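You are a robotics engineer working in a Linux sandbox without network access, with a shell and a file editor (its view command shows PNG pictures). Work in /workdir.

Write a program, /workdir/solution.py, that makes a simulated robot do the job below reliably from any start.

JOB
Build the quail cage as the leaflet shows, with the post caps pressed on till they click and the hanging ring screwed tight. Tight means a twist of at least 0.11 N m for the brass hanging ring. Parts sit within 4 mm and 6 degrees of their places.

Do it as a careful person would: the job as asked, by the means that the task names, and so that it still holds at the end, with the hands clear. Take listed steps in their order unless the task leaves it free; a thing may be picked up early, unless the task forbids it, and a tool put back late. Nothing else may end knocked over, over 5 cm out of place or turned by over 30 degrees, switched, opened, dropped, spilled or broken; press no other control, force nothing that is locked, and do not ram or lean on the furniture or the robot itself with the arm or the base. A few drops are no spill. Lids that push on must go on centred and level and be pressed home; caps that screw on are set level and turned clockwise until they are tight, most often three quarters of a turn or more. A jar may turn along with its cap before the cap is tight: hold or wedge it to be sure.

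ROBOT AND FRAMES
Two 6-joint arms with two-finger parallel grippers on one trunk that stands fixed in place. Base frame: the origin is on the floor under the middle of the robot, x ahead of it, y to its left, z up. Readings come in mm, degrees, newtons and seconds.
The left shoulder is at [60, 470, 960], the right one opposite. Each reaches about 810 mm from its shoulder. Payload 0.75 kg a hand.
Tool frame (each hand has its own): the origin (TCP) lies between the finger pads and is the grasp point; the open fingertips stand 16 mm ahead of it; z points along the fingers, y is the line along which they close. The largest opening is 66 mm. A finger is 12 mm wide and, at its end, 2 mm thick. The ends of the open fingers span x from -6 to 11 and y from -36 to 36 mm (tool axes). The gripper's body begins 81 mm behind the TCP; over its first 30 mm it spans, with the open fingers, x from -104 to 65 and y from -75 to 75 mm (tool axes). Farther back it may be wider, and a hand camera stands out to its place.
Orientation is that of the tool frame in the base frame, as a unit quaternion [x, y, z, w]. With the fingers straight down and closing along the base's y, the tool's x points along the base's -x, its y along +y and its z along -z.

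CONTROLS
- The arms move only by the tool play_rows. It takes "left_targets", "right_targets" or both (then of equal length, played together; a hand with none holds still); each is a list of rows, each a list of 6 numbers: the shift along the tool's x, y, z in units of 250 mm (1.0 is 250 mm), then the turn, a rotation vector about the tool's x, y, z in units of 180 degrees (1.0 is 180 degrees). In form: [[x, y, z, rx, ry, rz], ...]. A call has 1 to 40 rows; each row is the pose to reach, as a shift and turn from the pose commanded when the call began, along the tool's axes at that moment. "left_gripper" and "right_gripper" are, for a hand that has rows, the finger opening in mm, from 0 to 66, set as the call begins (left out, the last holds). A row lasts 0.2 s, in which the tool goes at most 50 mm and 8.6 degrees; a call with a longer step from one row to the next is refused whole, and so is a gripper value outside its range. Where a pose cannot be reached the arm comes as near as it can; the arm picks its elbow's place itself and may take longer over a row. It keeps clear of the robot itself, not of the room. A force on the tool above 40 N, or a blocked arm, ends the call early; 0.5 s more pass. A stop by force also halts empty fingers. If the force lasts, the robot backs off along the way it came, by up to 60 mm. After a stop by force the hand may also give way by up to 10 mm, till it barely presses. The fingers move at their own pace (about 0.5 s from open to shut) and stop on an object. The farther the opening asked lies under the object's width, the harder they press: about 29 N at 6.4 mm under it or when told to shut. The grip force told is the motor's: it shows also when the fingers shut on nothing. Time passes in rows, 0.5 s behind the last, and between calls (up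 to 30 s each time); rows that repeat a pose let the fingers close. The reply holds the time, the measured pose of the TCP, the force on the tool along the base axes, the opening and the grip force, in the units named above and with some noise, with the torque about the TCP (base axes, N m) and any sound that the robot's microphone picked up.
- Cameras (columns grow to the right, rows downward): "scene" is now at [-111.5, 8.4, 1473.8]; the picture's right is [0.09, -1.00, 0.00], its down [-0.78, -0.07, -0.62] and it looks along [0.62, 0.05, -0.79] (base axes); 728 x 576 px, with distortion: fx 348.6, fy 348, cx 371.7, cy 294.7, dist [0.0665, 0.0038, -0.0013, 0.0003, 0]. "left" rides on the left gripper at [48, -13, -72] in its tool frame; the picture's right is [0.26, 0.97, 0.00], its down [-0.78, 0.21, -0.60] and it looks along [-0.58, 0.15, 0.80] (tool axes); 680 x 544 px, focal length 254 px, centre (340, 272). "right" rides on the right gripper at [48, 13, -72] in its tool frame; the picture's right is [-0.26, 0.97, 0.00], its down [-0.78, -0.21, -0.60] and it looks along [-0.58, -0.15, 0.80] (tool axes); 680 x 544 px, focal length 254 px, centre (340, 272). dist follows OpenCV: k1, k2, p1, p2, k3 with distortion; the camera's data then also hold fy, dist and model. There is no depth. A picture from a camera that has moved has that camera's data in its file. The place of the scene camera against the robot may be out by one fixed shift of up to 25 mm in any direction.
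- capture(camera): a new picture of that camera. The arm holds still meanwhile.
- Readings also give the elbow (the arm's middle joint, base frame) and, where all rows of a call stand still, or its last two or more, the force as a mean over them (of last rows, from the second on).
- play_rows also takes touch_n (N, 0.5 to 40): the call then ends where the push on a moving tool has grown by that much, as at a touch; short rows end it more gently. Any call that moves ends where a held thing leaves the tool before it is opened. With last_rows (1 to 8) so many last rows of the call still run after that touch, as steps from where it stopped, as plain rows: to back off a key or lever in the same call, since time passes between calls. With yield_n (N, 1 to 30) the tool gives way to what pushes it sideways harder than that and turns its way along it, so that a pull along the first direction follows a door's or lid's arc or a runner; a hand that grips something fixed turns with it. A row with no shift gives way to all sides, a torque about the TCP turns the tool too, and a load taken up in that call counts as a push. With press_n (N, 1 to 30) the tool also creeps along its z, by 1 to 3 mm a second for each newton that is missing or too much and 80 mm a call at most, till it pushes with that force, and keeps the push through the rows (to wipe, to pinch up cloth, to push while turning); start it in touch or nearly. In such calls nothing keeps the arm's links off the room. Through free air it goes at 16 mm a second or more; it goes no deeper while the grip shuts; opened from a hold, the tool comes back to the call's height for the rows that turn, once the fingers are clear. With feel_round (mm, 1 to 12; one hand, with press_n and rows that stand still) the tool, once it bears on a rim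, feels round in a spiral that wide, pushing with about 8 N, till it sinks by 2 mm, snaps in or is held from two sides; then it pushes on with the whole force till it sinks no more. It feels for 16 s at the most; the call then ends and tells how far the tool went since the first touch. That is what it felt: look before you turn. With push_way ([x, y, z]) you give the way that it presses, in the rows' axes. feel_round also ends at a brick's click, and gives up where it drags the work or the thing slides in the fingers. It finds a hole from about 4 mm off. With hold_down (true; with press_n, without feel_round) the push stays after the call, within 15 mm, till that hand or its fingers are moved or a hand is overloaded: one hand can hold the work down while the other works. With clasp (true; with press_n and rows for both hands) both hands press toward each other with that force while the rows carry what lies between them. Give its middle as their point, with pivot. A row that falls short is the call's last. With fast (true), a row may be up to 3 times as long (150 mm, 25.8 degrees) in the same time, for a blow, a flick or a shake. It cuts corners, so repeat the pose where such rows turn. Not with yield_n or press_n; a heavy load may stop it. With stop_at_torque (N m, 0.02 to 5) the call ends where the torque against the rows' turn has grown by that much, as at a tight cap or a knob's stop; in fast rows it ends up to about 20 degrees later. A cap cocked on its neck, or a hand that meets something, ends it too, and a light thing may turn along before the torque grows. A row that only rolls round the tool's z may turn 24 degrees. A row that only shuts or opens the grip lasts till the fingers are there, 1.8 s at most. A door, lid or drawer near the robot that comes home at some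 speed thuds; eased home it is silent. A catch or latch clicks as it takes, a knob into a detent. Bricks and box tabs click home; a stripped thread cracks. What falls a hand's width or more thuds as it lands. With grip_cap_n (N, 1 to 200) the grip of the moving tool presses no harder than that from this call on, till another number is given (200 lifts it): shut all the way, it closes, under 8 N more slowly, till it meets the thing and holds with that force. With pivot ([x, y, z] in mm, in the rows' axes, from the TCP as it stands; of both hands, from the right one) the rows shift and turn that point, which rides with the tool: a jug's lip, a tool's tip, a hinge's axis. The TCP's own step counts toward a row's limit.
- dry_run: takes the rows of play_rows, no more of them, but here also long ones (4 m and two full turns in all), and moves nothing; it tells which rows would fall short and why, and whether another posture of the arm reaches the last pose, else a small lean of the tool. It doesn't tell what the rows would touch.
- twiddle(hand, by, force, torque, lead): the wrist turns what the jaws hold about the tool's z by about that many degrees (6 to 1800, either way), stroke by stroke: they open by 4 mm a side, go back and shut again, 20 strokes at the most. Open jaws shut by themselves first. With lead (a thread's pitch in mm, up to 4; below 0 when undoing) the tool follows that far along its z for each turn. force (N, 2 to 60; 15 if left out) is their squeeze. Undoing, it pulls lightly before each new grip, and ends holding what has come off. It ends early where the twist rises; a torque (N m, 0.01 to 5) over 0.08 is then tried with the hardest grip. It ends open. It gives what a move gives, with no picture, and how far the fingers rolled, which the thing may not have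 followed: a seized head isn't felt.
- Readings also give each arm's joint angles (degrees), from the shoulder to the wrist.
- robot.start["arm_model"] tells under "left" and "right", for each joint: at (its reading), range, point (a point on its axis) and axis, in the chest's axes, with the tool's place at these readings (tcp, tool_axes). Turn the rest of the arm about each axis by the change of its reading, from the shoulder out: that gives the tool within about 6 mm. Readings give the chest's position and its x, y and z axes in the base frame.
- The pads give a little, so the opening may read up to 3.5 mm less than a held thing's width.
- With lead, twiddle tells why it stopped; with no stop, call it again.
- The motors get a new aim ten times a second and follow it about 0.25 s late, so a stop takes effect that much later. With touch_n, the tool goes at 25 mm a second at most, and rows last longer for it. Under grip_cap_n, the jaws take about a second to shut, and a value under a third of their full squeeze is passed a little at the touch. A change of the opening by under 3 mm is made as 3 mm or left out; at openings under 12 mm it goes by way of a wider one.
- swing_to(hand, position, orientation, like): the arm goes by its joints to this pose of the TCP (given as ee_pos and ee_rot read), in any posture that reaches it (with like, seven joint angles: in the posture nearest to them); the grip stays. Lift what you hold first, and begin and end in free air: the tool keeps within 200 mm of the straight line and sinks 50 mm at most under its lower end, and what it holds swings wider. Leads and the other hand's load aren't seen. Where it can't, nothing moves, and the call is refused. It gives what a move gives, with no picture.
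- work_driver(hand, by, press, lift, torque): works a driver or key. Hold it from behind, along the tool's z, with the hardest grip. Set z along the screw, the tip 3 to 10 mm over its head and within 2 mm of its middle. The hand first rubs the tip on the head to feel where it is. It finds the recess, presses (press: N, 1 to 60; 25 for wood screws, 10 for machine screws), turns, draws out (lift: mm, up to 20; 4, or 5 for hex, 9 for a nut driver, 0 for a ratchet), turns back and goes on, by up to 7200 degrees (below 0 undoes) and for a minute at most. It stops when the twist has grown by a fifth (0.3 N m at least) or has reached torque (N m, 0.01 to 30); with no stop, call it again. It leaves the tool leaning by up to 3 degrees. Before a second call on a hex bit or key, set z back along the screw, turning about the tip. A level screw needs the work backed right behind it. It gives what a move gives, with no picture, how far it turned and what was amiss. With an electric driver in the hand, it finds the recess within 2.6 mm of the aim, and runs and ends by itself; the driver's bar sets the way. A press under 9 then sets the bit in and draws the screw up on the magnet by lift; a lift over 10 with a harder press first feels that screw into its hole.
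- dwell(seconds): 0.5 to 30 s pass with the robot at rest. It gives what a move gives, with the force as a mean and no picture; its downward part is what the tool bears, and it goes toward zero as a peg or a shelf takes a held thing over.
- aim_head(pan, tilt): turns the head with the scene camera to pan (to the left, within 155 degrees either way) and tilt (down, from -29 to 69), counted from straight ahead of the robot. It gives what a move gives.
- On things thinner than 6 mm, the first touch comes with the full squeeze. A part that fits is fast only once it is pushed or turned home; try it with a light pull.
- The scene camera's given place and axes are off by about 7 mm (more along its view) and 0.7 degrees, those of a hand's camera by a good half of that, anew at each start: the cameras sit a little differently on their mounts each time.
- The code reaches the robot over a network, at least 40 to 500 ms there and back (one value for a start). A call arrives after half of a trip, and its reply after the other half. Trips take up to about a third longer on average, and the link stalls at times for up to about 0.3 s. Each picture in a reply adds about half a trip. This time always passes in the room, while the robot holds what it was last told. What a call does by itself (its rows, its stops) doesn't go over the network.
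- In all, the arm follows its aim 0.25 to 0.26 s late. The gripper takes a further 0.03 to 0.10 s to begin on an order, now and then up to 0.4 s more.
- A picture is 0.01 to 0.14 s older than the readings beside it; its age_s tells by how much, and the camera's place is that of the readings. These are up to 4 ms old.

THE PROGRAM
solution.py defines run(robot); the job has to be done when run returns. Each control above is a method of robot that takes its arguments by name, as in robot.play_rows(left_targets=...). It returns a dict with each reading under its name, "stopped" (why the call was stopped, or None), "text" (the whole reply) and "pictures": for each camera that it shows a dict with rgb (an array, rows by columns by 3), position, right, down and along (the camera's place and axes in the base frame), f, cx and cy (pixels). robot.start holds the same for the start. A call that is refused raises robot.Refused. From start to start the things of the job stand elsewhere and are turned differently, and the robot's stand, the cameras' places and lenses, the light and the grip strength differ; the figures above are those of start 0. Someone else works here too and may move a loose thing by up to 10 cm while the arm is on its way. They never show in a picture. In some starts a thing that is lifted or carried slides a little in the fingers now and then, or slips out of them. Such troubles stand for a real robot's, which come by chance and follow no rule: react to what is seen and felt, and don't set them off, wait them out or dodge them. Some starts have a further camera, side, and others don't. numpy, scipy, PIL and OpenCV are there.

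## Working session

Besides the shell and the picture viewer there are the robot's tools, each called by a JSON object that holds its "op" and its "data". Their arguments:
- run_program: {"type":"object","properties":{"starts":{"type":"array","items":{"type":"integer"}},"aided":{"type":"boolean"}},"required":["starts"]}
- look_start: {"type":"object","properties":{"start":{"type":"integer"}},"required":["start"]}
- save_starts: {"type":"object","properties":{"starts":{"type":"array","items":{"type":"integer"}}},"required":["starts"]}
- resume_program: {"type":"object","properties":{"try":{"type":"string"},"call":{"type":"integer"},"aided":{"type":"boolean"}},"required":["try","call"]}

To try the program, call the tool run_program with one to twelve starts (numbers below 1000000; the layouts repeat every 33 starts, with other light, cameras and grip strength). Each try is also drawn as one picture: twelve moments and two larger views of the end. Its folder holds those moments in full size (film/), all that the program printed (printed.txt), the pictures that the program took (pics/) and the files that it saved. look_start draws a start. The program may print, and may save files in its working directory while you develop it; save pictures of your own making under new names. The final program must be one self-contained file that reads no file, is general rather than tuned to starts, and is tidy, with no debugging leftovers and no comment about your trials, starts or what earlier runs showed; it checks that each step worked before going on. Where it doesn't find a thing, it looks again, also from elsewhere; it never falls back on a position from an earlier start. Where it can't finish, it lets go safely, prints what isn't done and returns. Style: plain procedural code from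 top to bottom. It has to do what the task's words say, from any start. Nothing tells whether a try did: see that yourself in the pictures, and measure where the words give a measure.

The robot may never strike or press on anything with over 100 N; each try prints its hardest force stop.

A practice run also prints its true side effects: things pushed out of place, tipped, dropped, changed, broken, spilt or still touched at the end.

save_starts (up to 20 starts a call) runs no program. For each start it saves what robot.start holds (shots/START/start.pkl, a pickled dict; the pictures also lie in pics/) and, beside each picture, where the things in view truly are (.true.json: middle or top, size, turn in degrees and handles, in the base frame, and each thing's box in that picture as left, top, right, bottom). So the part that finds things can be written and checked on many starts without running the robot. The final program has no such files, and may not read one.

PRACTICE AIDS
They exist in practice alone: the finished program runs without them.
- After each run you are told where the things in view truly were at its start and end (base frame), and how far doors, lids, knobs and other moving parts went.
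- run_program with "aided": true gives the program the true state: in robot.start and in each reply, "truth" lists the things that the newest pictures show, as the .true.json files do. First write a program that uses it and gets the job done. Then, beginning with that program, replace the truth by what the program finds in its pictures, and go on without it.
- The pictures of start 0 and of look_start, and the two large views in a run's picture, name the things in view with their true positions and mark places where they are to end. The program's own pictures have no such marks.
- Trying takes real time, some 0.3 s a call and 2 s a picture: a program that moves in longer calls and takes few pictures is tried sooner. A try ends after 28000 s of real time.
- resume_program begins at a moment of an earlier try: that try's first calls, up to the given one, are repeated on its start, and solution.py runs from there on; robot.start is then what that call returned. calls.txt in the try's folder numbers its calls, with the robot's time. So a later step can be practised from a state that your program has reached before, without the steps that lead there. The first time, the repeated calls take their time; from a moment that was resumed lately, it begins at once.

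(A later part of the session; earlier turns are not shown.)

```bash
cd /workdir; cat src/d_move.py src/e_look.py
```

```text
# ---------------------------------------------------------------- driving the joints

LAG_LOAD = np.array([0, 0.26, 0.2, 0.3, 0.3, 0])  # degrees for each N m that a joint lifts
LAG = np.array([[0.2, 0.4, -0.1, 0.35, 0.7, 0.3], [-0.2, -0.3, -0.7, -0.35, -0.1, -0.3]])  # going down, up
STILL = np.array([0.025, 0.04, 0.04, 0.1, 0.1, 0.15])  # smaller turns of a joint are not tried
EVERY = np.arange(6)


class Trouble(Exception):
    """A step did not work."""


def joints_read(hand, reply):
    """The joint angles of a reply, sharpened by the finer reading of the tool's place."""
    q = np.delete(np.array(reply[hand + "_joint angles"], float), 2)
    tool, points, axes = links(hand, q)
    J = speeds(twists(points, axes), tool[:3, 3])
    return q + J.T @ np.linalg.solve(J @ J.T + 4 * np.eye(3), reply[hand + "_ee_pos"] - tool[:3, 3])


def order(control, **arguments):
    """Calls a control of the robot and takes in the readings."""
    try:
        W.reply = getattr(W.robot, control)(**arguments)
    except W.robot.Refused as refusal:
        raise Trouble(f"{control} was refused: {refusal}") from refusal
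    for hand in HANDS:
        note_joints(hand, joints_read(hand, W.reply))
        W.arm[hand].opening = W.reply[hand + "_opening"]
    return W.reply


def reach(hand, M):
    """Joint angles for a tool pose, or None if there are none within the limits."""
    q = backward(hand, M)
    return q if q is not None and (q > JOINT_LOW).all() and (q < JOINT_HIGH).all() else None


def lag(hand, q, way):
    """By how much the joints come to rest beside their aim when they last went this way (0 down, 1 up)."""
    load = weight_on(hand, q)
    return W.arm[hand].lag[way, EVERY] + np.where(way == (load > 0), 0.0, LAG_LOAD) * load


def effort(hand, path):
    """For each leg of a joint path, the share of a row's longest step that it takes."""
    tools = np.array([forward(hand, q) for q in path])
    shift = norm(np.diff(tools[:, :3, 3], axis=0), axis=1)
    swing = np.degrees(norm(np.diff(tools[:, :3, :3], axis=0), axis=(1, 2)) / 2 ** 0.5)
    return np.max([shift / 48, swing / 8.3, np.abs(np.diff(path, axis=0)).max(1) / 12], axis=0)


def play(hand, aims, opening=None, **options):
    """Plays joint aims as rows. Returns False if the robot stopped before their end."""
    arm, tools = W.arm[hand], []
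    for last, aim, share in zip([arm.aim, *aims], aims, effort(hand, [arm.aim, *aims])):
        count = int(share) + 1
        tools += [last + (aim - last) * k / count for k in range(1, count + 1)]
    if opening is not None:
        options[hand + "_gripper"] = float(opening)
    for start in range(0, len(tools), 20):
        steps = [inv(forward(hand, arm.aim)) @ forward(hand, q) for q in tools[start:start + 20]]
        rows = [[*map(float, M[:3, 3] / 250), *map(float, turn_of(M[:3, :3]) / 180)] for M in steps]
        reply = order("play_rows", **{hand + "_targets": rows}, **options)
        arm.aim = tools[start + len(steps) - 1]
        if reply["stopped"]:
            arm.aim, arm.anchored = arm.q.copy(), False
            return False
    return True


def drive(hand, path, pace=0.85, opening=None, free=True):
    """Follows a path of true joint angles, aiming ahead by the lag. In free air the lag is learnt."""
    arm, path = W.arm[hand], np.array([angles(hand), *path])
    along = np.r_[0, np.cumsum(effort(hand, path) + 1e-9)]
    count = int(along[-1] / pace + min(2.0, 4 * along[-1])) + 1
    tempo = np.minimum(np.minimum(np.arange(1, count + 1), np.arange(count, 0, -1)), 3)
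    marks = along[-1] * np.cumsum(tempo) / tempo.sum()
    before, last, aim, way, aims = arm.q, arm.q, arm.aim, arm.way, []
    for q in np.array([np.interp(marks, along, column) for column in path.T]).T:
        wanted = q - joint_error(hand, q)
        moving = np.abs(wanted - last) > STILL
        way, last = np.where(moving, wanted > last, way), np.where(moving, wanted, last)
        aim = np.where(moving, wanted - lag(hand, wanted, way), aim)
        aims.append(aim)
    arm.way = way
    if not play(hand, aims + [aim], opening):
        raise Trouble(f"the {hand} arm was stopped: {W.reply['stopped']}")
    if free:
        surprise = np.clip(arm.q - arm.aim - lag(hand, arm.q, way), -0.6, 0.6)
        arm.lag[way, EVERY] += np.where(last != before, 0.6 * surprise, 0)


def anchor(hand):
    """Makes the robot's aim known again; rows count from it."""
    arm = W.arm[hand]
    tool = forward(hand, arm.q)
    angle = np.radians(turn_of(tool[:3, :3]))
    quaternion = [*(np.sin(norm(angle) / 2) * unit(angle)), np.cos(norm(angle) / 2)]
    arm.aim, arm.anchored = arm.q.copy(), True
    order("swing_to", hand=hand, position=tool[:3, 3].tolist(), orientation=list(map(float, quaternion)),
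          like=np.insert(arm.q, 2, 0).tolist())


def set_fingers(hand, opening):
    if not play(hand, [W.arm[hand].aim] * 2, opening):
        raise Trouble(f"the {hand} fingers were stopped: {W.reply['stopped']}")


def line(hand, start, end):
    """Joint angles along a straight way of the tool, or None if it leaves the arm's reach."""
    count = int(norm((end - start)[:3, 3]) / 12 + norm(turn_of(end[:3, :3] @ start[:3, :3].T)) / 5) + 1
    path = [backward(hand, between(start, end, k / count)) for k in range(1, count + 1)]
    if any(q is None or (q < JOINT_LOW - 6).any() or (q > JOINT_HIGH + 4).any() for q in path):
        return None
    return path


def slide(hand, end, pace=0.3, opening=None, free=True):
    path = line(hand, where(hand), end)
    if path is None:
        raise Trouble(f"the {hand} arm does not reach far enough")
    drive(hand, path, pace, opening, free)


def settle(hand, end, points, tolerance, tries=5):
    """Moves the tool to a pose until the points that it carries (tool frame) are level with their places."""
    for _ in range(tries):
        miss = carry(where(hand), points) - carry(end, points)
        if norm(miss * [1, 1, 0.4], axis=1).max() < tolerance:
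            return
        slide(hand, end)


# ---------------------------------------------------------------- keeping clear

def gaps(world, balls):
    """Gap between each ball and the nearest solid or the table."""
    offset = balls[:, None, :3] - world.middle
    ball, k = np.nonzero(norm(offset, axis=2) < norm(world.half, axis=1) + balls[:, 3:] + 25)
    local = np.einsum("ni,nij->nj", offset[ball, k], world.axes[k])
    beyond, round_ = np.abs(local) - world.half[k], world.round[k]
    beyond[round_, 0], beyond[round_, 1] = norm(local[round_, :2], axis=1) - world.half[k[round_], 0], -1e3
    least = balls[:, 2] - TABLE
    np.minimum.at(least, ball, norm(np.maximum(beyond, 0), axis=1) + np.minimum(beyond.max(1), 0))
    return least - balls[:, 3]


def ball_gap(some, others):
    return (norm(some[:, None, :3] - others[:, :3], axis=2) - some[:, 3:] - others[:, 3]).min()


def tool_balls(hand, opening=None, loaded=True):
    """Balls round the hand and what it holds, in the tool's frame."""
    arm = W.arm[hand]
    balls = hand_balls(hand, arm.opening if opening is None else opening)
    if arm.held and loaded:
        points = W.shapes[W.bodies[arm.held].kind].edges[:, :3]
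        points = points[np.unique(np.round(points / 18), axis=0, return_index=True)[1]]
        balls = np.vstack([balls, np.c_[carry(inv(where(hand)) @ where(arm.held), points), np.full(len(points), 3)]])
    return balls


def room(hand, q, on_tool, world, other=None):
    """The arm's least gap to the things and to the other arm's balls. Big balls need more room than small ones."""
    balls = arm_balls(hand, q, on_tool)
    balls[:, 3] *= 1.12
    gap = min(gaps(world, balls).min(), 25.0)
    return gap if other is None else min(gap, ball_gap(balls, other) - 12)


def other_balls(hand):
    other = OTHER[hand]
    return arm_balls(other, angles(other), tool_balls(other))


def strain(q):
    """Grows as the joints near their limits."""
    return np.square(np.maximum(1 - np.minimum(q - JOINT_LOW, JOINT_HIGH - q) / [20, 20, 30, 60, 30, 45], 0)).sum()


def sweep(hand, corners, upright):
    """A dense joint path through these postures. The tool's axis upright (tool frame) keeps pointing up."""
    path = []
    for a, b in zip(corners, corners[1:]):
        count = int((np.abs(b - a) / [2, 2, 2, 5, 5, 7]).max()) + 1
        for k in range(1, count + 1):
            q = a + (b - a) * k / count
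            if upright is not None and k < count:
                tool = forward(hand, q)
                lean = cross(tool[:3, :3] @ upright, UP)
                R = turn(np.degrees(np.arcsin(min(norm(lean), 1))) * unit(lean)) @ tool[:3, :3]
                q = reach(hand, pose(tool[:3, 3] + WRIST * (R[:, 2] - tool[:3, 2]), R))
                if q is None or np.abs(q - (path or [a])[-1]).max() > 25:
                    return None
            path.append(q)
    return path


def detours(hand, q, upright):
    """Postures near q, from which the hand has more room: raised and drawn towards the shoulder."""
    tool = forward(hand, q)
    inward = unit((SHOULDER[hand] - tool[:3, 3]) * [1, 1, 0])
    found = [reach(hand, pose(up * UP + back * inward) @ tool)
             for up, back in ((50, 0), (50, 40), (110, 0), (110, 50), (180, 40), (180, 110), (260, 130), (20, 100))]
    if upright is None:
        found += [q - [0, rise, 0, 0, 0, 0] for rise in (10, 22, 35) if q[1] - rise > JOINT_LOW[1]]
    return [p for p in found if p is not None]


def route(hand, goal, opening=None):
    """A clear joint path to the goal, or None."""
    arm, start = W.arm[hand], angles(hand)
    world, other = solids(without=hand), other_balls(hand)
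    on_tool = tool_balls(hand, max(arm.opening, opening or 0))
    upright = where(hand)[2, :3] if arm.held and W.bodies[arm.held].kind not in ("cap", "ring") else None
    ends = [(forward(hand, q)[:3, 3], min(room(hand, q, on_tool, world, other), 16) - 1) for q in (start, goal)]
    known = {}

    def clear(a, b):
        key = a.tobytes() + b.tobytes()
        if key not in known:
            path = sweep(hand, [a, b], upright)
            for k in W.dice.permutation(len(path or ())):
                place = forward(hand, path[k])[:3, 3]
                needed = min([15] + [gap + 0.15 * norm(place - end) for end, gap in ends])
                if room(hand, path[k], on_tool, world, other) < needed:
                    path = None
                    break
            known[key] = path
        return known[key]

    ways = [[a, b] for a in [start] + detours(hand, start, upright) for b in [goal] + detours(hand, goal, upright)]
    ways.sort(key=lambda way: effort(hand, [start, *way, goal]).sum())
    for way in ways + [[a, (a + b) / 2 + W.dice.normal(size=6) * [20, 15, 15, 25, 20, 25] - [0, 15, 0, 0, 0, 0], b]
                       for a, b in ways]:
        corners = [start, *way, goal]
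        if all((q > JOINT_LOW - 6).all() and (q < JOINT_HIGH + 4).all() for q in way) and all(
                clear(a, b) for a, b in zip(corners, corners[1:])):
            return [q for a, b in zip(corners, corners[1:]) for q in clear(a, b)]
    return None


def park(hand):
    """Takes an empty hand out of the way, high up on its own side."""
    goal = reach(hand, pose([330, -SENSE[hand] * 470, 1080], pointing(0, 15)))
    path = route(hand, goal)
    if path is None:
        raise Trouble(f"the {hand} arm finds no way back")
    drive(hand, path)


def travel(hand, goal, opening=None):
    """Takes the arm to a posture along a clear way, sending the other arm off if it must."""
    path = route(hand, goal, opening)
    if path is None and not W.arm[OTHER[hand]].held:
        park(OTHER[hand])
        path = route(hand, goal, opening)
    if path is None:
        raise Trouble(f"the {hand} arm finds no clear way")
    drive(hand, path, 0.55 if W.arm[hand].held else 0.85, opening)
    if not W.arm[hand].anchored and not W.arm[hand].held:
        anchor(hand)


# ---------------------------------------------------------------- looking

def capture(camera):
    data = W.robot.capture(camera=camera)["pictures"][camera]
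    if camera in HANDS:
        q = backward(camera, camera_pose(data) @ inv(W.arm[camera].mount))
        if q is not None and np.abs(q - W.arm[camera].q).max() < 3:
            note_joints(camera, q)
    return data


def look(cameras, names):
    """Takes pictures and fits the racks and these bodies. Returns each body's best share of edges found, or None
    where it was not in view."""
    W.pics = [develop(camera, data) for camera, data in [(camera, capture(camera)) for camera in cameras]]
    return refit(["racks"] + names)


def refit(names):
    shares = dict.fromkeys(names)
    for pic in W.pics:
        for name in shares:
            share = fit(pic, name)
            if share is not None:
                shares[name] = max(share, shares[name] or 0)
    return shares


def found(share):
    return share is not None and share >= 0.45


def camera_at(hand, place, target, row, roll):
    """The tool pose that has the camera at this place, seeing the target in this row of its picture."""
    lens, mount = W.arm[hand].lens, W.arm[hand].mount
    ray = unit(mount[:3, :3] @ [0, (row - lens.centre[1]) / lens.f, 1])
    sight = unit(target - place)
    frames = [np.c_[a, unit(cross(a, b)), cross(a, unit(cross(a, b)))]
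              for a, b in ((sight, (SHOULDER[hand] - target) * [1, 1, 0] - 300 * UP), (ray, np.array([1.0, 0, 0])))]
    R = frames[0] @ turn([roll, 0, 0]) @ frames[1].T
    return pose(place - R @ mount[:3, 3], R)


def viewpoints(hand, target, world, other, distances=(150, 330), rises=(10, 75), count=28):
    """Postures, clear of everything, from which the hand's camera sees the target."""
    home, postures = np.degrees(np.arctan2(*(SHOULDER[hand] - target)[1::-1])), []
    on_tool = tool_balls(hand, 66)
    for _ in range(1200):
        azimuth, rise = home + W.dice.uniform(-110, 110), W.dice.uniform(*rises)
        place = target + W.dice.uniform(*distances) * turn([0, 0, azimuth]) @ turn([0, -rise, 0])[:, 0]
        q = reach(hand, camera_at(hand, place, target, W.dice.uniform(110, 240), W.dice.uniform(-180, 180)))
        if q is not None and strain(q) < 1.0 and room(hand, q, on_tool, world, other) > 20:
            postures.append(q)
            if len(postures) == count:
                break
    return postures


def doubt(hand, q, name, M, points, world, balls):
    """How unsure (mm) these points of a body at the pose M would be after a picture from the posture q."""
    arm = W.arm[hand]
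    view = visible_edges(arm.lens, forward(hand, q) @ arm.mount, name, M, world, balls)
    prior = np.hstack([np.vstack([2.5 * np.eye(3), np.zeros((3, 3))]), 2.0 * twists(M[:3, 3], np.eye(3))])
    H = information(view, np.minimum(view.contrast / 40, 1)) @ view.row if len(view.u) >= 16 else np.zeros((6, 6))
    spread = inv(inv(prior @ prior.T) + H)
    levers = [speeds(np.eye(6), point) * [[1], [1], [0.5]] for point in points]
    return np.mean([np.trace(S @ spread @ S.T) for S in levers]) ** 0.5


def watch(hand, subjects, busy, moved=None):
    """Takes a free hand to where its camera best shows the subjects, given as name: points in the room. busy holds
    the balls of the other arm in each posture that it will take, first the one in which it is watched."""
    world, taken = solids(moved=moved), np.vstack(busy)
    poses = {name: moved[name] if name in (moved or ()) else where(name) for name in subjects}
    now = angles(hand)
    postures = viewpoints(hand, np.vstack(list(subjects.values())).mean(0), world, taken)
    if W.arm[hand].opening > 60 and room(hand, now, tool_balls(hand), world, taken) > 14:
        postures.append(now)

    def cost(q):
        unsure = np.mean([doubt(hand, q, name, poses[name], points, world, busy[0]) for name, points in subjects.items()])
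        return unsure + 0.0004 * np.abs(q - now).sum() + 0.1 * strain(q) + 0.08 * (q is not now)

    for q in sorted(postures, key=cost)[:6]:
        if q is now:
            return
        path = route(hand, q, 66)
        if path is not None:
            return drive(hand, path, opening=66)
    park(hand)
```

```bash
cd /workdir; cat src/g_handle.py src/h_job.py src/z_run.py
```

```text
# ---------------------------------------------------------------- planning grasps

ROUND = range(0, 360, 15)
PAD_X, BACK = 2.7, 45.0  # the middle of the pads in the tool's frame; the length of the straight approach


def grasp_set(points, yaws, tilts, best_tilt, width, depth=9.0):
    """Tool poses in a part's frame, each with a cost. The pads meet the points depth ahead of the TCP."""
    grasps = [(pose(point - R @ [PAD_X, 0, depth], R), abs(tilt - best_tilt) / 60 + abs(point[0]) / 80)
              for point in np.array(points, float) for yaw in yaws for tilt in tilts
              for R in (pointing(yaw, tilt), pointing(yaw, tilt, 180))]
    return SimpleNamespace(grasps=grasps, width=width, wide=min(width + 20, 66), ajar=min(width + 14, 66))


def make_grips():
    grips = {name: grasp_set([(0, 0, 24)], ROUND, (0, 12, 24, 36, 48), 0, 2 * r) for name, r in CUP_RADIUS.items()}
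    grips["post"] = grasp_set([(0, 0, POST_TOP - 22)], range(0, 360, 90), range(20, 90, 10), 35, 22, 6)
    for name, h in PANEL_HEIGHT.items():
        grips[name] = grasp_set([(x, 0, h - 6) for x in range(-48, 49, 16)], (0, 180), range(0, 70, 10), 0, 6, 11)
    grips["roof"] = grasp_set([(0, 0, 62)], ROUND, (0, 10, 20, 30, 40, 50), 0, 25)
    grips["cap"] = grasp_set([(0, 0, 9)], ROUND, range(0, 111, 10), 40, 20, 12)
    grips["ring"] = grasp_set([(0, 0, 11)], ROUND, range(0, 111, 10), 60, 22, 12)
    return grips


def awkwardness(hand, tool, rise, on_tool, world, open_world=None):
    """The cost of working at a tool pose, coming along the fingers and leaving upward or the reverse."""
    poses = [tool, lifted(tool, rise), tool @ pose([0, 0, -BACK]), tool @ pose([0, 0, -15]), lifted(tool, rise / 2)]
    postures, gap = [], 25.0
    for M in poses:
        postures.append(reach(hand, M))
        if postures[-1] is None or np.abs(postures[-1] - postures[0]).max() > 75:
            return np.inf
    for k, q in enumerate(postures):
        gap = min(gap, room(hand, q, on_tool, world if k in (1, 4) or open_world is None else open_world))
        if gap < 1.0:
            return np.inf
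    return max(map(strain, postures)) + max(1 - gap / 10, 0)


def seat_for(hand, grasp, job, world, known):
    """The cheapest seat for a part held in this grasp: cost, the seat's number, and the height to let go at."""
    on_tool, options = hand_balls(hand, W.grips[W.bodies[job.name].kind].ajar), []
    for k, seat in enumerate(job.seats()):
        tool = seat @ grasp
        key = hand, np.rint(tool * [20, 20, 20, 0.5]).astype(int).tobytes()
        if key not in known:
            known[key] = np.inf, 0
            for drop in job.drops if reach(hand, lifted(tool, job.hover)) is not None else ():
                cost = awkwardness(hand, lifted(tool, drop), job.hover - drop, on_tool, world)
                if cost < np.inf:
                    known[key] = cost + drop / 20, drop
                    break
        options.append((known[key][0], k, known[key][1]))
    return min(options)


def ways_to_take(name, M, hands=HANDS):
    """The grasps, cheapest first, that may take a body lying at the pose M, judged by reach alone."""
    options = []
    for grasp, cost in W.grips[W.bodies[name].kind].grasps:
        tool = M @ grasp
        if abs(tool[2, 1]) < 0.2 and tool[2, 2] < 0.02:
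            postures = [(hand, reach(hand, tool)) for hand in hands]
            options += [(cost + strain(q), cost, hand, grasp) for hand, q in postures if q is not None]
    return sorted(options, key=lambda option: option[0])


def rise_of(name):
    """How far a part is lifted straight up to come free."""
    return 45 if W.bodies[name].kind in PANEL_HEIGHT else 35


def plan(job, M=None):
    """The best hand and grasp for taking a part from the pose M to one of the job's seats, or None."""
    name, best, known = job.name, None, {}
    M = where(name) if M is None else M
    world, open_world = solids(without=name), solids(moved={name: M})
    for least, cost, hand, grasp in ways_to_take(name, M):
        if best and least > best.cost - 0.15:
            break
        placing, seat, drop = seat_for(hand, grasp, job, world, known)
        if least + placing < (best.cost if best else np.inf):
            on_tool = hand_balls(hand, W.grips[W.bodies[name].kind].wide)
            cost += placing + awkwardness(hand, M @ grasp, rise_of(name), on_tool, world, open_world)
            if cost < (best.cost if best else np.inf):
                best = SimpleNamespace(cost=cost, hand=hand, grasp=grasp, seat=seat, drop=drop)
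    return best


# ---------------------------------------------------------------- taking and setting down

TIPS = [(PAD_X, 0, 12)]
SLIP = [0.8, 0.1, 0.8, 0.2, 1.0, 0.2]  # how a part may shift in the fingers between two looks


def landmarks():
    return ["floor"] + [name for name in W.placed if W.bodies[name].kind in ("post", "roof")]


def take(name, hand, grasp):
    """Closes the fingers, which stand open before the part, on it."""
    arm, grip = W.arm[hand], W.grips[W.bodies[name].kind]
    slide(hand, where(name) @ grasp @ pose([0, 0, -22]))
    look([hand], landmarks() + [name])
    tool = where(name) @ grasp
    settle(hand, tool @ pose([0, 0, -16]), TIPS, 1.5, 2)
    slide(hand, tool, 0.2)
    settle(hand, tool, TIPS, 0.9, 3)
    set_fingers(hand, 0)
    if not grip.width - 5 < arm.opening < grip.width + 3:
        raise Trouble(f"the fingers missed the {name}")
    local = inv(where(hand)) @ where(name)
    across = local[:3, :3] @ grasp[:3, 1]
    local[:3, :3] = turn(np.degrees(cross(across, np.array([0, 1.0, 0])))) @ local[:3, :3]
    point = carry(grasp, TIPS)[0]
    local[:3, 3] = carry(inv(where(hand)) @ where(name), point) * [1, 0, 1] - local[:3, :3] @ point
    arm.held = name
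    put(name, hand, local, [1, 0.4, 1, 1, 1.5, 1])


def tool_for(hand, seat):
    """The tool pose that has the held part at the seat."""
    return seat @ inv(where(W.arm[hand].held)) @ where(hand)


def height_over(name, seat):
    return where(name)[2, 3] - seat[2, 3]


def lower(hand, job, seat, drop):
    """Lowers the held part in steps towards its seat. Returns the height at which it came to rest."""
    name = job.name
    heights = [job.entry + 2.5, job.entry, job.entry - 2.5, job.entry - 5.5, job.entry - 10]
    heights = [h for h in heights if h > drop + 2] + list(np.arange(drop + 2, job.entry - 14, 30)[::-1]) + [drop - 0.5]
    for height in heights:
        if height < job.entry - 6:
            seat = pose((where(name) - seat)[:3, 3] * [0.7, 0.7, 0]) @ seat
        slide(hand, tool_for(hand, lifted(seat, height)), 0.2, free=height > job.entry)
        if height_over(name, seat) > height + 2.5:
            break
    return height_over(name, seat)


def set_down(hand, job, choice):
    name, cameras = job.name, [hand, OTHER[hand]] if job.mates else [hand]

    def seat():
        return job.seats()[choice.seat]

    goal = reach(hand, tool_for(hand, lifted(seat(), job.hover)))
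    if goal is None:
        raise Trouble(f"the {name} cannot be brought to its place")
    travel(hand, goal)
    for height in [job.hover, job.entry + 7] if job.mates else []:
        slide(hand, tool_for(hand, lifted(seat(), height)))
        loosen(name, SLIP)
        look(cameras, landmarks() + job.mates + [name])
    for _ in range(4):
        keys = carry(inv(where(hand)) @ where(name), job.keys)
        settle(hand, tool_for(hand, lifted(seat(), job.entry + 5)), keys, 0.8, 3)
        if lower(hand, job, seat(), choice.drop) < choice.drop + 2.5:
            return
        slide(hand, tool_for(hand, lifted(seat(), job.entry + 8)), 0.2, free=False)
        loosen(name, SLIP)
        loosen("floor", [0.5, 0.5, 0, 0, 0, 0.3])
        look(cameras, landmarks() + job.mates + [name])
    raise Trouble(f"the {name} does not go into its place")


def let_go(hand, parent, M, spread):
    """Opens the fingers and draws them back; the part is then taken to lie at the pose M."""
    arm, name = W.arm[hand], W.arm[hand].held
    set_fingers(hand, W.grips[W.bodies[name].kind].ajar)
    arm.held = None
    put(name, parent, inv(where(parent)) @ M, spread)
    slide(hand, where(hand) @ pose([0, 0, -BACK]))


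def bring(job):
    """Takes a part and sets it down on one of the job's seats."""
    name, choice = job.name, plan(job)
    if choice is None:
        raise Trouble(f"no grasp brings the {name} to its place")
    hand, grip = choice.hand, W.grips[W.bodies[name].kind]
    travel(hand, reach(hand, where(name) @ choice.grasp @ pose([0, 0, -BACK])), grip.wide)
    if job.mates:
        seat = job.seats()[choice.seat]
        postures = [backward(hand, M @ choice.grasp) for M in (lifted(seat, job.entry + 7), lifted(seat, job.hover),
                                                               lifted(seat, choice.drop), where(name))]
        above, keys = lifted(seat, job.entry + 7), carry(lifted(seat, job.entry), job.keys)
        subjects = {mate: keys[[norm(keys - where(mate)[:3, 3], axis=1).argmin()]] for mate in job.mates}
        watch(OTHER[hand], {**subjects, name: keys}, [arm_balls(hand, q, hand_balls(hand, grip.ajar)) for q in postures],
              {name: above})
    look([hand], landmarks() + [name])
    take(name, hand, choice.grasp)
    slide(hand, lifted(where(hand), rise_of(name)), 0.2, free=False)
    set_down(hand, job, choice)
    let_go(hand, job.base, job.seats()[choice.seat], job.play)
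    loosen("floor", [0.7, 0.7, 0, 0, 0, 0.3])
    look([hand, OTHER[hand]], landmarks() + [name])


# ---------------------------------------------------------------- the steps of the leaflet

def new_job(name, seats, entry, base="floor", mates=(), keys=((0, 0, 0),), hover=None, drops=(0,),
            play=(0.5, 0.5, 1, 0.5, 0.5, 1)):
    """A part and where it is to go. seats() gives the poses that will do; entry is the height over the seat at
    which it meets its mates, with its points keys; it is carried in at the height hover and may be let go at the
    heights drops; play is how much it may then lie off its seat on the body base."""
    return SimpleNamespace(name=name, seats=seats, entry=entry, base=base, mates=list(mates), keys=np.array(keys, float),
                           hover=hover or entry + 18, drops=drops, play=play)


def spun(M, yaws):
    return [M @ flat(0, 0, 0, yaw) for yaw in yaws]


def floor_goal():
    racks, floor = where("racks"), where("floor")
    y = np.clip(90.0, racks[1, 3] - 35, racks[1, 3] + 58)
    return flat(racks[0, 3] + 338, y, floor[2, 3], yaw_of(floor) - wrap(yaw_of(floor) - yaw_of(racks), 90))


def floor_way():
    floor, goal = where("floor"), floor_goal()
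    return [pose(between(floor, goal, t)[:3, 3], between(floor, goal, min(1.6 * t, 1))[:3, :3])
            for t in np.linspace(0, 1, 13)]


def off_the_way(point, way):
    """Distance of a point from the floor on its way."""
    return min(norm(np.maximum(np.abs(carry(inv(M), point)[:2]) - 105, 0)) for M in way)


def free_spots(name, way):
    """Places on the table with room for the hand, off the floor's way, the nearest to the part first."""
    world, racks = solids(without=name), where("racks")
    spots = carry(racks, [(x, y, 0) for x in range(275, 560, 25) for y in range(-500, 560, 25)])
    spots = spots[(spots[:, 1] > -490) & (spots[:, 1] < 680)]
    clear = np.ones(len(spots), bool)
    for height, radius in ((30, 58), (110, 70), (170, 85)):
        balls = np.c_[spots + height * UP, np.full(len(spots), radius)]
        clear &= gaps(world, balls) >= min(height - radius, 0) - 0.01
    spots = [spot for spot in spots[clear] if off_the_way(spot, way) > 55]
    return sorted(spots, key=lambda spot: norm(spot - where(name)[:3, 3]) + 0.5 * spot[0])


def lay_job(name, spots):
    rest = pose(-where(name)[:3, 3] * [1, 1, 0]) @ where(name)
    seats = [flat(x, y, 0, yaw) @ rest for x, y, _ in spots for yaw in ROUND]
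    return new_job(name, lambda: seats, 0.0, base=None, hover=35, play=(1.5, 1.5, 0.3, 0, 0, 4))


def clear_lane():
    way = floor_way()
    for name in [name for name, body in W.bodies.items() if body.kind in ("cap", "ring", *WELLS)]:
        if off_the_way(where(name)[:3, 3], way) < 45:
            bring(lay_job(name, free_spots(name, way)[:40:8]))


def drag_floor():
    """Pinches the wood between two wells and draws the floor to the front of the table."""
    way, world, options = floor_way(), solids(without="floor"), []
    wells = [np.array(well) for well in WELLS.values()]
    for a, b in zip(wells, wells[1:] + wells[:1]):
        across = unit((b - a) * [1, 1, 0])
        width = norm((b - a)[:2]) - a[2] - b[2]
        point = a * [1, 1, 0] + across * (a[2] + width / 2) - 8 * UP
        yaw = np.degrees(np.arctan2(across[1], across[0]))
        for grasp, cost in grasp_set([point], (yaw - 90, yaw + 90), range(0, 45, 8), 0, width, 16).grasps:
            for hand in HANDS:
                on_tool = hand_balls(hand, width + 16)
                total = cost + max(awkwardness(hand, M @ grasp, 10, on_tool, world) for M in way[::3])
                options.append((total, hand, grasp, width))
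    cost, hand, grasp, width = min(options, key=lambda option: option[0])
    if cost == np.inf:
        raise Trouble("no grasp moves the floor")
    travel(hand, reach(hand, where("floor") @ grasp @ pose([0, 0, -BACK])), width + 16)
    look([hand], ["floor"])
    settle(hand, where("floor") @ grasp @ pose([0, 0, -16]), TIPS, 1.5, 3)
    slide(hand, where("floor") @ grasp, 0.2)
    set_fingers(hand, 0)
    way = floor_way()
    drive(hand, [backward(hand, M @ grasp) for M in way[1:]], 0.25, free=False)
    set_fingers(hand, width + 14)
    put("floor", None, way[-1], [5, 5, 0.2, 0, 0, 6])
    slide(hand, where(hand) @ pose([0, 0, -BACK]))
    slide(hand, lifted(where(hand), 60), 0.6)
    look([hand], ["floor"])


def cup_job(name):
    x, y, _ = WELLS[name]
    return new_job(name, lambda: spun(where("floor") @ pose([x, y, -WELL_DEPTH]), ROUND), WELL_DEPTH,
                   mates=["floor"], hover=WELL_DEPTH + 36)


def post_job(name, corner):
    return new_job(name, lambda: spun(where("floor") @ pose(CORNER * corner), range(0, 360, 90)), TENON,
                   mates=["floor"], keys=[(0, 0, -TENON)], hover=TENON + 32, play=(0.3, 0.3, 1, 1, 1, 1.5))


def panel_job(name, posts, rest=0.0):
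    def seats():
        a, b = (carry(where(post), [0, 0, POST_TOP]) for post in posts)
        yaw = np.degrees(np.arctan2(*(b - a)[1::-1]))
        return spun(flat(*(a + b)[:2] / 2, where("floor")[2, 3] + rest, yaw), (0, 180))

    return new_job(name, seats, POST_TOP - rest, mates=posts, keys=[(-78, 0, 0), (78, 0, 0)],
                   hover=PEG_TOP - rest + 12, drops=range(0, 70, 8), play=(0.7, 0.7, 2, 0.7, 0.3, 0.5))


def roof_job(posts):
    def seats():
        floor = where("floor")
        pegs = carry(inv(floor), [carry(where(post), [0, 0, PEG_TOP]) for post in posts])
        twist = np.degrees(np.mean([cross(corner, peg)[2] for corner, peg in zip(QUARTERS, pegs)]) / (2 * CORNER))
        return spun(floor @ flat(*pegs.mean(0)[:2], POST_TOP, twist), range(0, 360, 90))

    return new_job("roof", seats, PEG_TOP - POST_TOP, mates=posts, keys=CORNER * np.array(QUARTERS),
                   play=(0.7, 0.7, 1, 0.3, 0.3, 0.4))


def begin(robot):
    start = robot.start
    W.robot, W.x, W.P, W.bodies, W.arm, W.placed = robot, np.zeros(0), np.zeros((0, 0)), {}, {}, []
    W.shapes, W.grips, W.dice = make_shapes(), make_grips(), np.random.default_rng(0)
    W.gain = {camera: np.ones(3) for camera in HANDS + ("scene",)}
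    put("trunk", None, np.eye(4), np.zeros(6), "trunk")
    put("scene eye", None, camera_pose(start["pictures"]["scene"]), [14, 14, 14, 0.7, 0.7, 0.7])
    for hand in HANDS:
        q = joints_read(hand, start)
        mount = inv(forward(hand, q)) @ camera_pose(start["pictures"][hand])
        arm = W.arm[hand] = SimpleNamespace(
            q=q, aim=q, way=np.zeros(6, int), lag=LAG.copy(), anchored=False, opening=start[hand + "_opening"],
            held=None, mount=mount, lens=lens_of(hand, start["pictures"][hand]), offset=new_block(JOINT_OFFSET),
            flex=new_block(JOINT_FLEX), play=new_block(JOINT_PLAY))
        put(hand + " eye", hand, mount, [4.5, 4.5, 5.5, 0.35, 0.35, 0.35])
        arm.lens.hidden = finger_mask(arm.lens)
```

```bash
cd /workdir; for f in build.sh dev/hook.py dev/tru.py dev/t1.py dev/off.py dev/fake.py dev/dog.py show.py; do echo "=== $f"; cat $f; done; head -30 runs/008_start0/calls.txt; head -c 2500 runs/008_start0/printed.txt
```

```text
=== build.sh
#!/bin/bash
# build.sh            -> final file;  build.sh main.py [checkpoint] -> development build
cd /workdir
if [ -z "$1" ]; then cat src/*.py | sed -e :a -e '/^\n*$/{$d;N;ba' -e '}' > solution.py
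else (cat src/*.py dev/dog.py dev/tru.py dev/hook.py; echo "DOG=${DOG:-3600};RESUME='${2:+/workdir/$2}'"; cat $1) > solution.py; fi
python3 -m py_compile solution.py
=== dev/hook.py
# ---- development instrumentation (never in the final file)
import pickle,time,traceback,os
np.set_printoptions(precision=2,suppress=True,linewidth=200)
DV=SimpleNamespace(n=0,log=[],truth={},t0=time.time(),quiet=False)
class Proxy:
    def __init__(s,r):s.r=r;s.start=r.start;s.Refused=r.Refused
    def __getattr__(s,k):
        def f(**a):
            r=getattr(s.r,k)(**a);DV.n+=1
            if r.get('truth'):DV.truth=r['truth']
            if r.get('stopped'):say('STOPPED',k,r['stopped'])
            t=r.get('text','')
            for w in('click','thud','crack','sound'):
                if w in t:say('SOUND',[l for l in t.split('\n') if w in l]);break
            return r
        return f
def say(*a):print(f'[{DV.n} {getattr(W,"reply",{}).get("clock",0):.0f}s]',*a,flush=True)
def off6(M,G):return np.r_[(M-G)[:3,3],turn_of(M[:3,:3]@G[:3,:3].T)].round(1)
def wrap_(name,after=None,before=None):
    f=globals()[name]
    def g(*a,**k):
        b=before(*a,**k) if before else None
        r=f(*a,**k)
        if after:after(r,b,*a,**k)
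        return r
    globals()[name]=g
def overlay(pic,names=None,sc=1):
    im=cv2.resize(np.clip(pic.rgb,0,255).astype(np.uint8)[:,:,::-1],None,fx=sc,fy=sc,interpolation=cv2.INTER_CUBIC);C=where(pic.eye);w=solids();b=arm_balls_seen(pic.camera)
    for n in names or [n for n in W.bodies if W.bodies[n].kind]:
        v=visible_edges(pic,C,n,where(n),w,b)
        if not len(v.u):continue
        o,c=edge_offsets(pic,v,1.)
        for p,ok in zip(v.u,(c>0)&(abs(o)<1)):cv2.circle(im,tuple(int(a) for a in np.rint((p+.5)*sc-.5)),1 if sc>1 else 0,(0,255,0) if ok else (255,0,255),-1)
    return im
def state():return {k:v for k,v in vars(W).items() if k not in('robot','shapes','grips','pics','reply')}
def ck(tag):
    pickle.dump((DV.n,state()),open(f'ck_{DV.n}.pkl','wb'));say('CK',tag,'wall %.0f cpu %.0f'%(time.time()-DV.t0,time.process_time()))
def _look(r,b,cams,names):
    say('look',''.join(c[0] for c in cams),{k:round(float(v),2) for k,v in r.items() if v is not None},*[f'{n}:{off6(where(n),M)}' for n,M in b.items() if n in W.bodies and abs(off6(where(n),M)).max()>.7])
    for i,p in enumerate(W.pics):
        k=DV.n-len(W.pics)+1+i;cv2.imwrite(f'o_{k:04d}.jpg',overlay(p,list(r),2),[1,80])
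    pickle.dump((DV.n,state(),cams),open(f'st_{DV.n}.pkl','wb'))
wrap_('look',_look,lambda cams,names:{n:where(n) for n in names})
def _drive(r,b,hand,path,pace=0,opening=None,free=True):
    a=W.arm[hand];DV.log.append((DV.n,hand,b,a.q.copy(),a.aim.copy(),a.way.copy(),free,a.held,path[-1]-joint_error(hand,path[-1])))
    if not DV.quiet:say(' ',hand[0],forward(hand,path[-1])[:3,3].round(1),'err',off6(where(hand),forward(hand,path[-1])),'F',W.reply[hand+'_force'],'' if free else 'c')
wrap_('drive',_drive,lambda hand,*a,**k:(W.arm[hand].q.copy(),W.arm[hand].aim.copy()))
wrap_('set_fingers',lambda r,b,h,o:say('  fingers',o,W.arm[h].opening,W.reply[h+'_finger_force']))
wrap_('anchor',lambda r,b,h:say('  anchor',h,W.arm[h].q-W.arm[h].aim))
wrap_('plan',lambda c,b,job,*a:say('plan',job.name,c and (c.hand,round(c.cost,2),'tilt',np.degrees(np.arccos(-c.grasp[2,2])).round(),c.grasp[:3,3].round(),c.drop)))
wrap_('lower',lambda r,b,*a:say('  lowered to %.1f'%r))
wrap_('bring',None,lambda job:ck(job.name))
def run(robot):
    _dog(DOG);robot=Proxy(robot)
    try:
        if RESUME:
            DV.n,st=pickle.load(open(RESUME,'rb'));vars(W).update(st);W.robot=robot;W.shapes=make_shapes();W.grips=make_grips();W.reply=robot.start
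        dev_run(robot)
    except Exception:traceback.print_exc(file=_sy.stdout)
    finally:
        pickle.dump(DV.log,open('log.pkl','wb'));ck('end')
=== dev/tru.py
def load_truth(T,s=1.):
    g=[t for t in T if 'gate' in t['name']][0]['centre']
    put('racks',None,flat(g[0]-360,g[1]-260,TABLE),[s,s,0.1,0,0,.05],'racks')
    put('leaflet','racks',pose([700,-32,0],turn([0,17,0])),np.zeros(6),'leaflet')
    for k in range(4):put(f'post {k}','racks',POST_SLOTS[k],[.3,.3,.1,.7,.7,1],'post')
    for k,n in enumerate(['gate','door','wall 0','wall 1','wall 2']):put(n,'racks',PANEL_SLOTS[k],[.5,1,.1,.1,.7,.3],n.split()[0])
    for t in T:
        n=t['name'];x,y,z=t['centre']
        if 'floor' in n:put('floor',None,flat(x,y,TABLE+30,t['yaw']),[s,s,.1,0,0,s],'floor')
        elif 'roof' in n:put('roof',None,flat(x,y,TABLE,t['yaw']),[s,s,.1,0,0,s],'roof')
        elif 'cup' in n or 'dish' in n:m='dish' if 'dish' in n else n.split()[0];put(m,None,flat(x,y,TABLE),[s,s,0,0,0,0],m)
=== dev/t1.py
def dev_run(robot):
    if not RESUME:
        begin(robot);load_truth(robot.start['truth'] if isinstance(robot.start['truth'],list) else robot.start['truth']['things'],1.)
        for h in HANDS:
            p=develop(h,robot.start['pictures'][h]);say('fingers',fit(p,h),W.x[W.bodies[h+' eye'].block]);W.arm[h].lens.hidden=finger_mask(p);anchor(h)
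        for h,ts in(('left',[(430,200),(480,60),(380,120)]),('right',[(470,-250),(480,-100),(400,-150)])):
            for t in ts:
                t=carry(where('racks'),[*t,30]);travel(h,min(viewpoints(h,t,solids(),other_balls(h),(300,380),(45,75),6),key=strain))
                look([h],['floor']+[n for n in W.bodies if W.bodies[n].kind and n not in('racks','floor','trunk','leaflet')])
            say(W.x[W.arm[h].offset],W.x[W.arm[h].flex],W.x[W.bodies[h+' eye'].block])
    if 'floor' not in W.placed:
        clear_lane();ck('drag');drag_floor();W.placed.append('floor')
    for n in WELLS:
        if n not in W.placed:bring(cup_job(n));W.placed.append(n)
    F=where('floor');order_=sorted(range(4),key=lambda k:-norm(carry(F,CORNER*QUARTERS[k])-SHOULDER['right']));posts=[None]*4
    for i,k in enumerate(order_):
        posts[k]=n=f'post {i}'
        if n not in W.placed:bring(post_job(n,QUARTERS[k]));W.placed.append(n)
    for i,(a,b) in enumerate([(1,2),(0,1),(3,0)]):
        n=f'wall {i}'
        if n not in W.placed:bring(panel_job(n,[posts[a],posts[b]]));W.placed.append(n)
    for j in(panel_job('gate',posts[2:]),panel_job('door',posts[2:],46),roof_job(posts)):
        if j.name not in W.placed:bring(j);W.placed.append(j.name)
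=== dev/off.py
# offline helpers on top of the real core
import sys,glob,json,pickle,os,time
os.environ['OMP_NUM_THREADS']='1'
for f in sorted(glob.glob('/workdir/src/*.py')): exec(compile(open(f).read(),f,'exec'))
np.set_printoptions(precision=2,suppress=True,linewidth=200)
def loadpic(f):
    d=json.load(open(f[:-4]+'.json'));d['rgb']=cv2.imread(f)[:,:,::-1].copy();return d
def truth(st):
    T={}
    for f in sorted(glob.glob(f'/workdir/shots/{st}/pics/*.true.json')):
        for t in json.load(open(f))['things']:T[t['name'],tuple(t['centre'])]=t
    return list(T.values())
def overlay(pic,names=None,sc=1):
    im=cv2.resize(np.clip(pic.rgb,0,255).astype(np.uint8)[:,:,::-1],None,fx=sc,fy=sc,interpolation=cv2.INTER_CUBIC);C=where(pic.eye);w=solids();b=arm_balls_seen(pic.camera)
    for n in names or [n for n in W.bodies if W.bodies[n].kind]:
        v=visible_edges(pic,C,n,where(n),w,b)
        if not len(v.u):continue
        o,c=edge_offsets(pic,v,1.)
        for p,ok in zip(v.u,(c>0)&(abs(o)<1)):cv2.circle(im,tuple(int(a) for a in np.rint((p+.5)*sc-.5)),1 if sc>1 else 0,(0,255,0) if ok else (255,0,255),-1)
    cs=cv2.findContours(cv2.resize(pic.hidden.astype(np.uint8),None,fx=sc,fy=sc),cv2.RETR_LIST,cv2.CHAIN_APPROX_NONE)[0];cv2.drawContours(im,cs,-1,(0,255,255),1)
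    return im
def sheet(ims,cols,f='/workdir/v/a.png'):
    H=max(i.shape[0] for i in ims);Wd=max(i.shape[1] for i in ims);ims=[cv2.copyMakeBorder(i,0,H-i.shape[0],0,Wd-i.shape[1],0) for i in ims]
    while len(ims)%cols:ims.append(ims[0]*0)
    cv2.imwrite(f,np.vstack([np.hstack(ims[i:i+cols]) for i in range(0,len(ims),cols)]))
def rectify(pic,C,o,ax,ay,xr,yr,sc=6,grid=10):
    xs=np.arange(xr[0],xr[1],1/sc);ys=np.arange(yr[1],yr[0],-1/sc);X,Y=np.meshgrid(xs,ys)
    u=project(pic,C,np.array(o)+X[...,None]*np.array(ax)+Y[...,None]*np.array(ay)).astype(np.float32)
    im=np.clip(cv2.remap(pic.rgb,u,None,cv2.INTER_CUBIC)*1.25,0,255).astype(np.uint8)[:,:,::-1].copy();g=im.copy()
    for x in range(-(-xr[0]//grid)*grid,xr[1],grid):k=int(round((x-xr[0])*sc));cv2.line(g,(k,0),(k,9999),(0,255,0),1);cv2.putText(im,str(x),(k+1,10),0,.35,(0,255,255));cv2.putText(g,str(x),(k+1,10),0,.35,(0,255,255))
    for y in range(-(-yr[0]//grid)*grid,yr[1],grid):k=int(round((yr[1]-y)*sc));cv2.line(g,(0,k),(9999,k),(0,255,0),1);cv2.putText(im,str(y),(0,k-1),0,.35,(0,255,255));cv2.putText(g,str(y),(0,k-1),0,.35,(0,255,255))
    return cv2.addWeighted(im,.7,g,.3,0)
def from_truth(st):
    begin(SimpleNamespace(start=pickle.load(open(f'/workdir/shots/{st}/start.pkl','rb'))));T=truth(st);load_truth(T,.3);return T
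def feed(f,opening=66):
    h=f.split('_')[-1][:-4];d=loadpic(f);q=backward(h,camera_pose(d)@inv(W.arm[h].mount));note_joints(h,q);W.arm[h].opening=opening
    o=OTHER[h];W.arm[o].q=np.array([-30,-30,100,0,90,0.])
    return develop(h,d)
exec(open('/workdir/dev/tru.py').read())
def load_state(run,n):
    """state saved at the look that ended with call n; returns its pictures"""
    n,st,cams=pickle.load(open(glob.glob(f'/workdir/runs/{run}*/st_{n}.pkl')[0],'rb'));vars(W).update(st);W.shapes=make_shapes();W.grips=make_grips()
    W.pics=[develop(c,loadpic(glob.glob(f'/workdir/runs/{run}*/pics/{n-len(cams)+1+i:03d}_{c}.png')[0])) for i,c in enumerate(cams)];return W.pics
=== dev/fake.py
# a dry kinematic robot, to shake out coding errors:  fake.py start
import sys,pickle,os,glob,json
os.chdir('/tmp');src=open('/workdir/solution.py').read();exec(compile(src,'/workdir/solution.py','exec'))
st=int(sys.argv[1]);T={}
for f in sorted(glob.glob(f'/workdir/shots/{st}/pics/*.true.json')):
    for t in json.load(open(f))['things']:T[t['name'],tuple(t['centre'])]=t
class Fake:
    class Refused(Exception):pass
    def __init__(s):
        s.start=pickle.load(open(f'/workdir/shots/{st}/start.pkl','rb'));s.start['truth']=list(T.values());s.t=0
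        s.q={h:joints_read(h,s.start) for h in HANDS};s.c=dict(s.q);s.o={h:66 for h in HANDS};s.w={h:np.zeros(6,int) for h in HANDS}
        s.m={h:inv(forward(h,s.q[h]))@camera_pose(s.start['pictures'][h]) for h in HANDS}
    def rep(s):
        r=dict(stopped=None,text='',clock=s.t)
        for h in HANDS:r.update({h+'_joint angles':np.insert(s.q[h],2,0),h+'_ee_pos':forward(h,s.q[h])[:3,3],h+'_opening':s.o[h],h+'_force':0,h+'_finger_force':0,h+'_wrist_torque':[0,0,0]})
        return r
    def swing_to(s,hand,position,orientation,like):s.c[hand]=np.delete(like,2);return s.rep()
    def dwell(s,seconds):return s.rep()
    def play_rows(s,**a):
        for h in HANDS:
            if h+'_targets' in a:
                A=last=forward(h,s.c[h])
                for r in a[h+'_targets']:
                    M=A@pose(np.array(r[:3])*250,turn(np.array(r[3:])*180));D=inv(last)@M;last=M;s.t+=.2
                    if norm(D[:3,3])>50 or norm(turn_of(D[:3,:3]))>8.6:raise s.Refused('long row')
                    c=s.c[h]=backward(h,M);l=weight_on(h,c)
                    s.q[h]=np.clip(s.q[h],c+LAG[1]+LAG_LOAD*np.minimum(l,0),c+LAG[0]+LAG_LOAD*np.maximum(l,0))
                if h+'_gripper' in a:s.o[h]=a[h+'_gripper'] or DV.width
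        s.t+=.8;return s.rep()
    def capture(s,camera):
        d=dict(s.start['pictures'][camera]);s.t+=.5
        if camera in HANDS:C=forward(camera,s.q[camera])@s.m[camera];d.update(position=C[:3,3],right=C[:3,0],down=C[:3,1],along=C[:3,2])
        return dict(pictures={camera:d})
def fit(pic,name,least=0):return .9
def overlay(*a):return np.zeros((2,2),np.uint8)
DV.width=30;DV.quiet=True
wrap_('take',None,lambda n,*a:setattr(DV,'width',W.grips[W.bodies[n].kind].width))
run(Fake())
=== dev/dog.py
import threading as _th, os as _os, time as _tm, sys as _sy, faulthandler as _fh
def _dog(limit):
    def bite():
        _tm.sleep(limit); print('WATCHDOG',flush=True); _os._exit(3)
    _th.Thread(target=bite,daemon=True).start()
=== show.py
import cv2,sys,numpy as np
# show.py cols scale files[:x0,y0,x1,y1][@rot]
cols=int(sys.argv[1]);sc=float(sys.argv[2]);ims=[]
for a in sys.argv[3:]:
    rot=a.endswith('@');a=a.rstrip('@')
    f,*c=a.split(':');im=cv2.imread(f)
    if c: x0,y0,x1,y1=map(int,c[0].split(','));im=im[y0:y1,x0:x1]
    if rot: im=im[::-1,::-1]
    im=cv2.resize(im,None,fx=sc,fy=sc,interpolation=cv2.INTER_CUBIC if sc>1 else cv2.INTER_AREA)
    cv2.putText(im,f.split('/')[-1][:-4],(3,14),0,.5,(0,0,255),1);ims.append(im)
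H=max(i.shape[0] for i in ims);W=max(i.shape[1] for i in ims)
ims=[cv2.copyMakeBorder(i,0,H-i.shape[0],0,W-i.shape[1],0) for i in ims]
while len(ims)%cols: ims.append(ims[0]*0)
cv2.imwrite('/workdir/v/a.png',np.vstack([np.hstack(ims[i:i+cols]) for i in range(0,len(ims),cols)]))
1 1.1 s swing_to
2 2.0 s swing_to
3 5.4 s play_rows
4 5.6 s capture
5 9.7 s play_rows
6 9.9 s capture
7 14.9 s play_rows
8 16.2 s play_rows
9 16.4 s capture
10 20.0 s play_rows
11 20.2 s capture
12 24.3 s play_rows
13 24.4 s capture
14 29.5 s play_rows
15 32.5 s play_rows
16 32.6 s capture
17 38.0 s play_rows
18 42.7 s play_rows
19 43.6 s play_rows
20 43.8 s capture
21 45.7 s play_rows
22 46.0 s capture
23 47.2 s play_rows
24 48.9 s play_rows
25 50.7 s play_rows
26 52.9 s play_rows
27 57.6 s play_rows
28 59.9 s play_rows
29 61.8 s play_rows
30 62.9 s play_rows
[0 0s] fingers 0.9333333333333333 [ 0.84  1.05  2.76 -0.27  0.23 -0.08]
[1 1s]   anchor left [ 0.03  0.06  0.04 -0.08 -0.02  0.  ]
[1 1s] fingers 0.8 [ 0.4   3.14 -3.69 -0.33 -0.05  0.21]
[2 2s]   anchor right [-0.    0.07  0.05 -0.   -0.05  0.  ]
[3 5s]   l [ 368.   191.9 1019.3] err [ 2.1 -0.7 -3.8  0.2  0.  -0.1] F [-6.5, 8.1, -2.5] 
[4 5s] look l {'racks': 0.65, 'floor': 0.68, 'gate': 0.63, 'door': 0.58, 'wall 0': 0.82, 'wall 1': 0.79, 'wall 2': 0.62, 'yellow': 0.81, 'dish': 0.89} gate:[ 0.8 -0.9 -0.   0.  -0.1 -0.1] door:[ 0.9 -0.2 -0.  -0.  -1.2  0. ] wall 0:[-0.2  1.  -0.  -0.  -0.4  0.1] wall 2:[ 0.3 -0.3 -0.  -0.  -1.1  0.2]
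[5 10s]   l [354.1 201.  949.1] err [-3.2  1.5 -3.9  0.5  0.8  0.1] F [9.6, -8.0, 0.8] 
[6 10s] look l {'racks': 0.66, 'floor': 0.79, 'post 0': 0.96, 'gate': 0.54, 'door': 0.36, 'wall 0': 0.24, 'wall 2': 0.9, 'yellow': 0.54, 'blue': 0.43, 'dish': 0.91} wall 2:[ 0.3  1.3  0.  -0.  -0.2 -0.5]
[8 16s]   l [416.3 308.4 963.7] err [-1.8  0.2 -2.2 -0.2  0.7 -0.1] F [-0.4, -1.9, 2.8] 
[9 16s] look l {'racks': 0.73, 'floor': 0.71, 'post 0': 0.93, 'post 1': 0.96, 'gate': 0.46, 'door': 0.46, 'wall 1': 0.77, 'wall 2': 0.81, 'yellow': 0.44, 'blue': 0.54, 'dish': 1.0, 'roof': 1.0} floor:[ 0.1  0.9 -0.   0.   0.   0. ] post 0:[-0.2  1.2  0.1 -0.2 -0.  -0.5] post 1:[-0.2  1.1  0.1  0.1 -0.3  0.4] post 2:[-0.1  1.1  0.1  0.   0.   0. ] post 3:[-0.1  1.1  0.1  0.   0.   0. ] gate:[-0.3  0.8  0.1  0.  -0.4  0.1] door:[-0.1  1.3  0.   0.   0.2  0.1] wall 0:[-0.2  1.   0.1  0.   0.1  0.1] wall 2:[-0.6  1.   0.1 -0.   0.3 -0.2] blue:[ 0.7 -1.   0.   0.   0.   0. ] dish:[-0.1  0.8  0.   0.   0.   0. ] roof:[-0.5 -1.2  0.   0.   0.  -0.1]
[9 16s] [-0.31 -0.25  0.81  0.55 -0.55 -0.32] [ 0.   -0.08  0.01  0.15 -0.23  0.  ] [ 0.37  0.79  2.72 -0.39  0.56 -0.17]
[10 20s]   r [ 377.  -309.7  994.5] err [-1.8 -0.2 -3.3  0.   0.7 -0.4] F [10.8, 1.3, 2.7] 
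[11 20s] look r {'racks': 0.86, 'floor': 0.75, 'post 0': 0.7, 'post 1': 0.72, 'post 2': 0.68, 'post 3': 0.83, 'roof': 0.93} roof:[0.8 1.8 0.1 0.  0.  0.3]
[12 24s]   r [ 450.9 -196.6  990.6] err [-1.  -0.9 -5.8 -0.3  0.4  0.1] F [-10.3, -4.0, -1.9] 
[13 24s] look r {'racks': 0.79, 'floor': 0.8, 'post 0': 0.8, 'post 1': 0.78, 'post 2': 0.62, 'post 3': 0.63, 'gate': 0.7, 'door': 0.62, 'wall 0': 0.64, 'wall 1': 0.5, 'wall 2': 0.7, 'yellow': 0.24, 'blue': 0.43, 'dish': 0.79, 'roof': 0.76}
[15 32s]   r [ 370.3 -116.8 1057.2] err [ 0.7  0.  -3.2 -0.5 -0.2  0.4] F [-9.7, -11.0, -8.1] 
[16 32s] look r {'racks': 0
```

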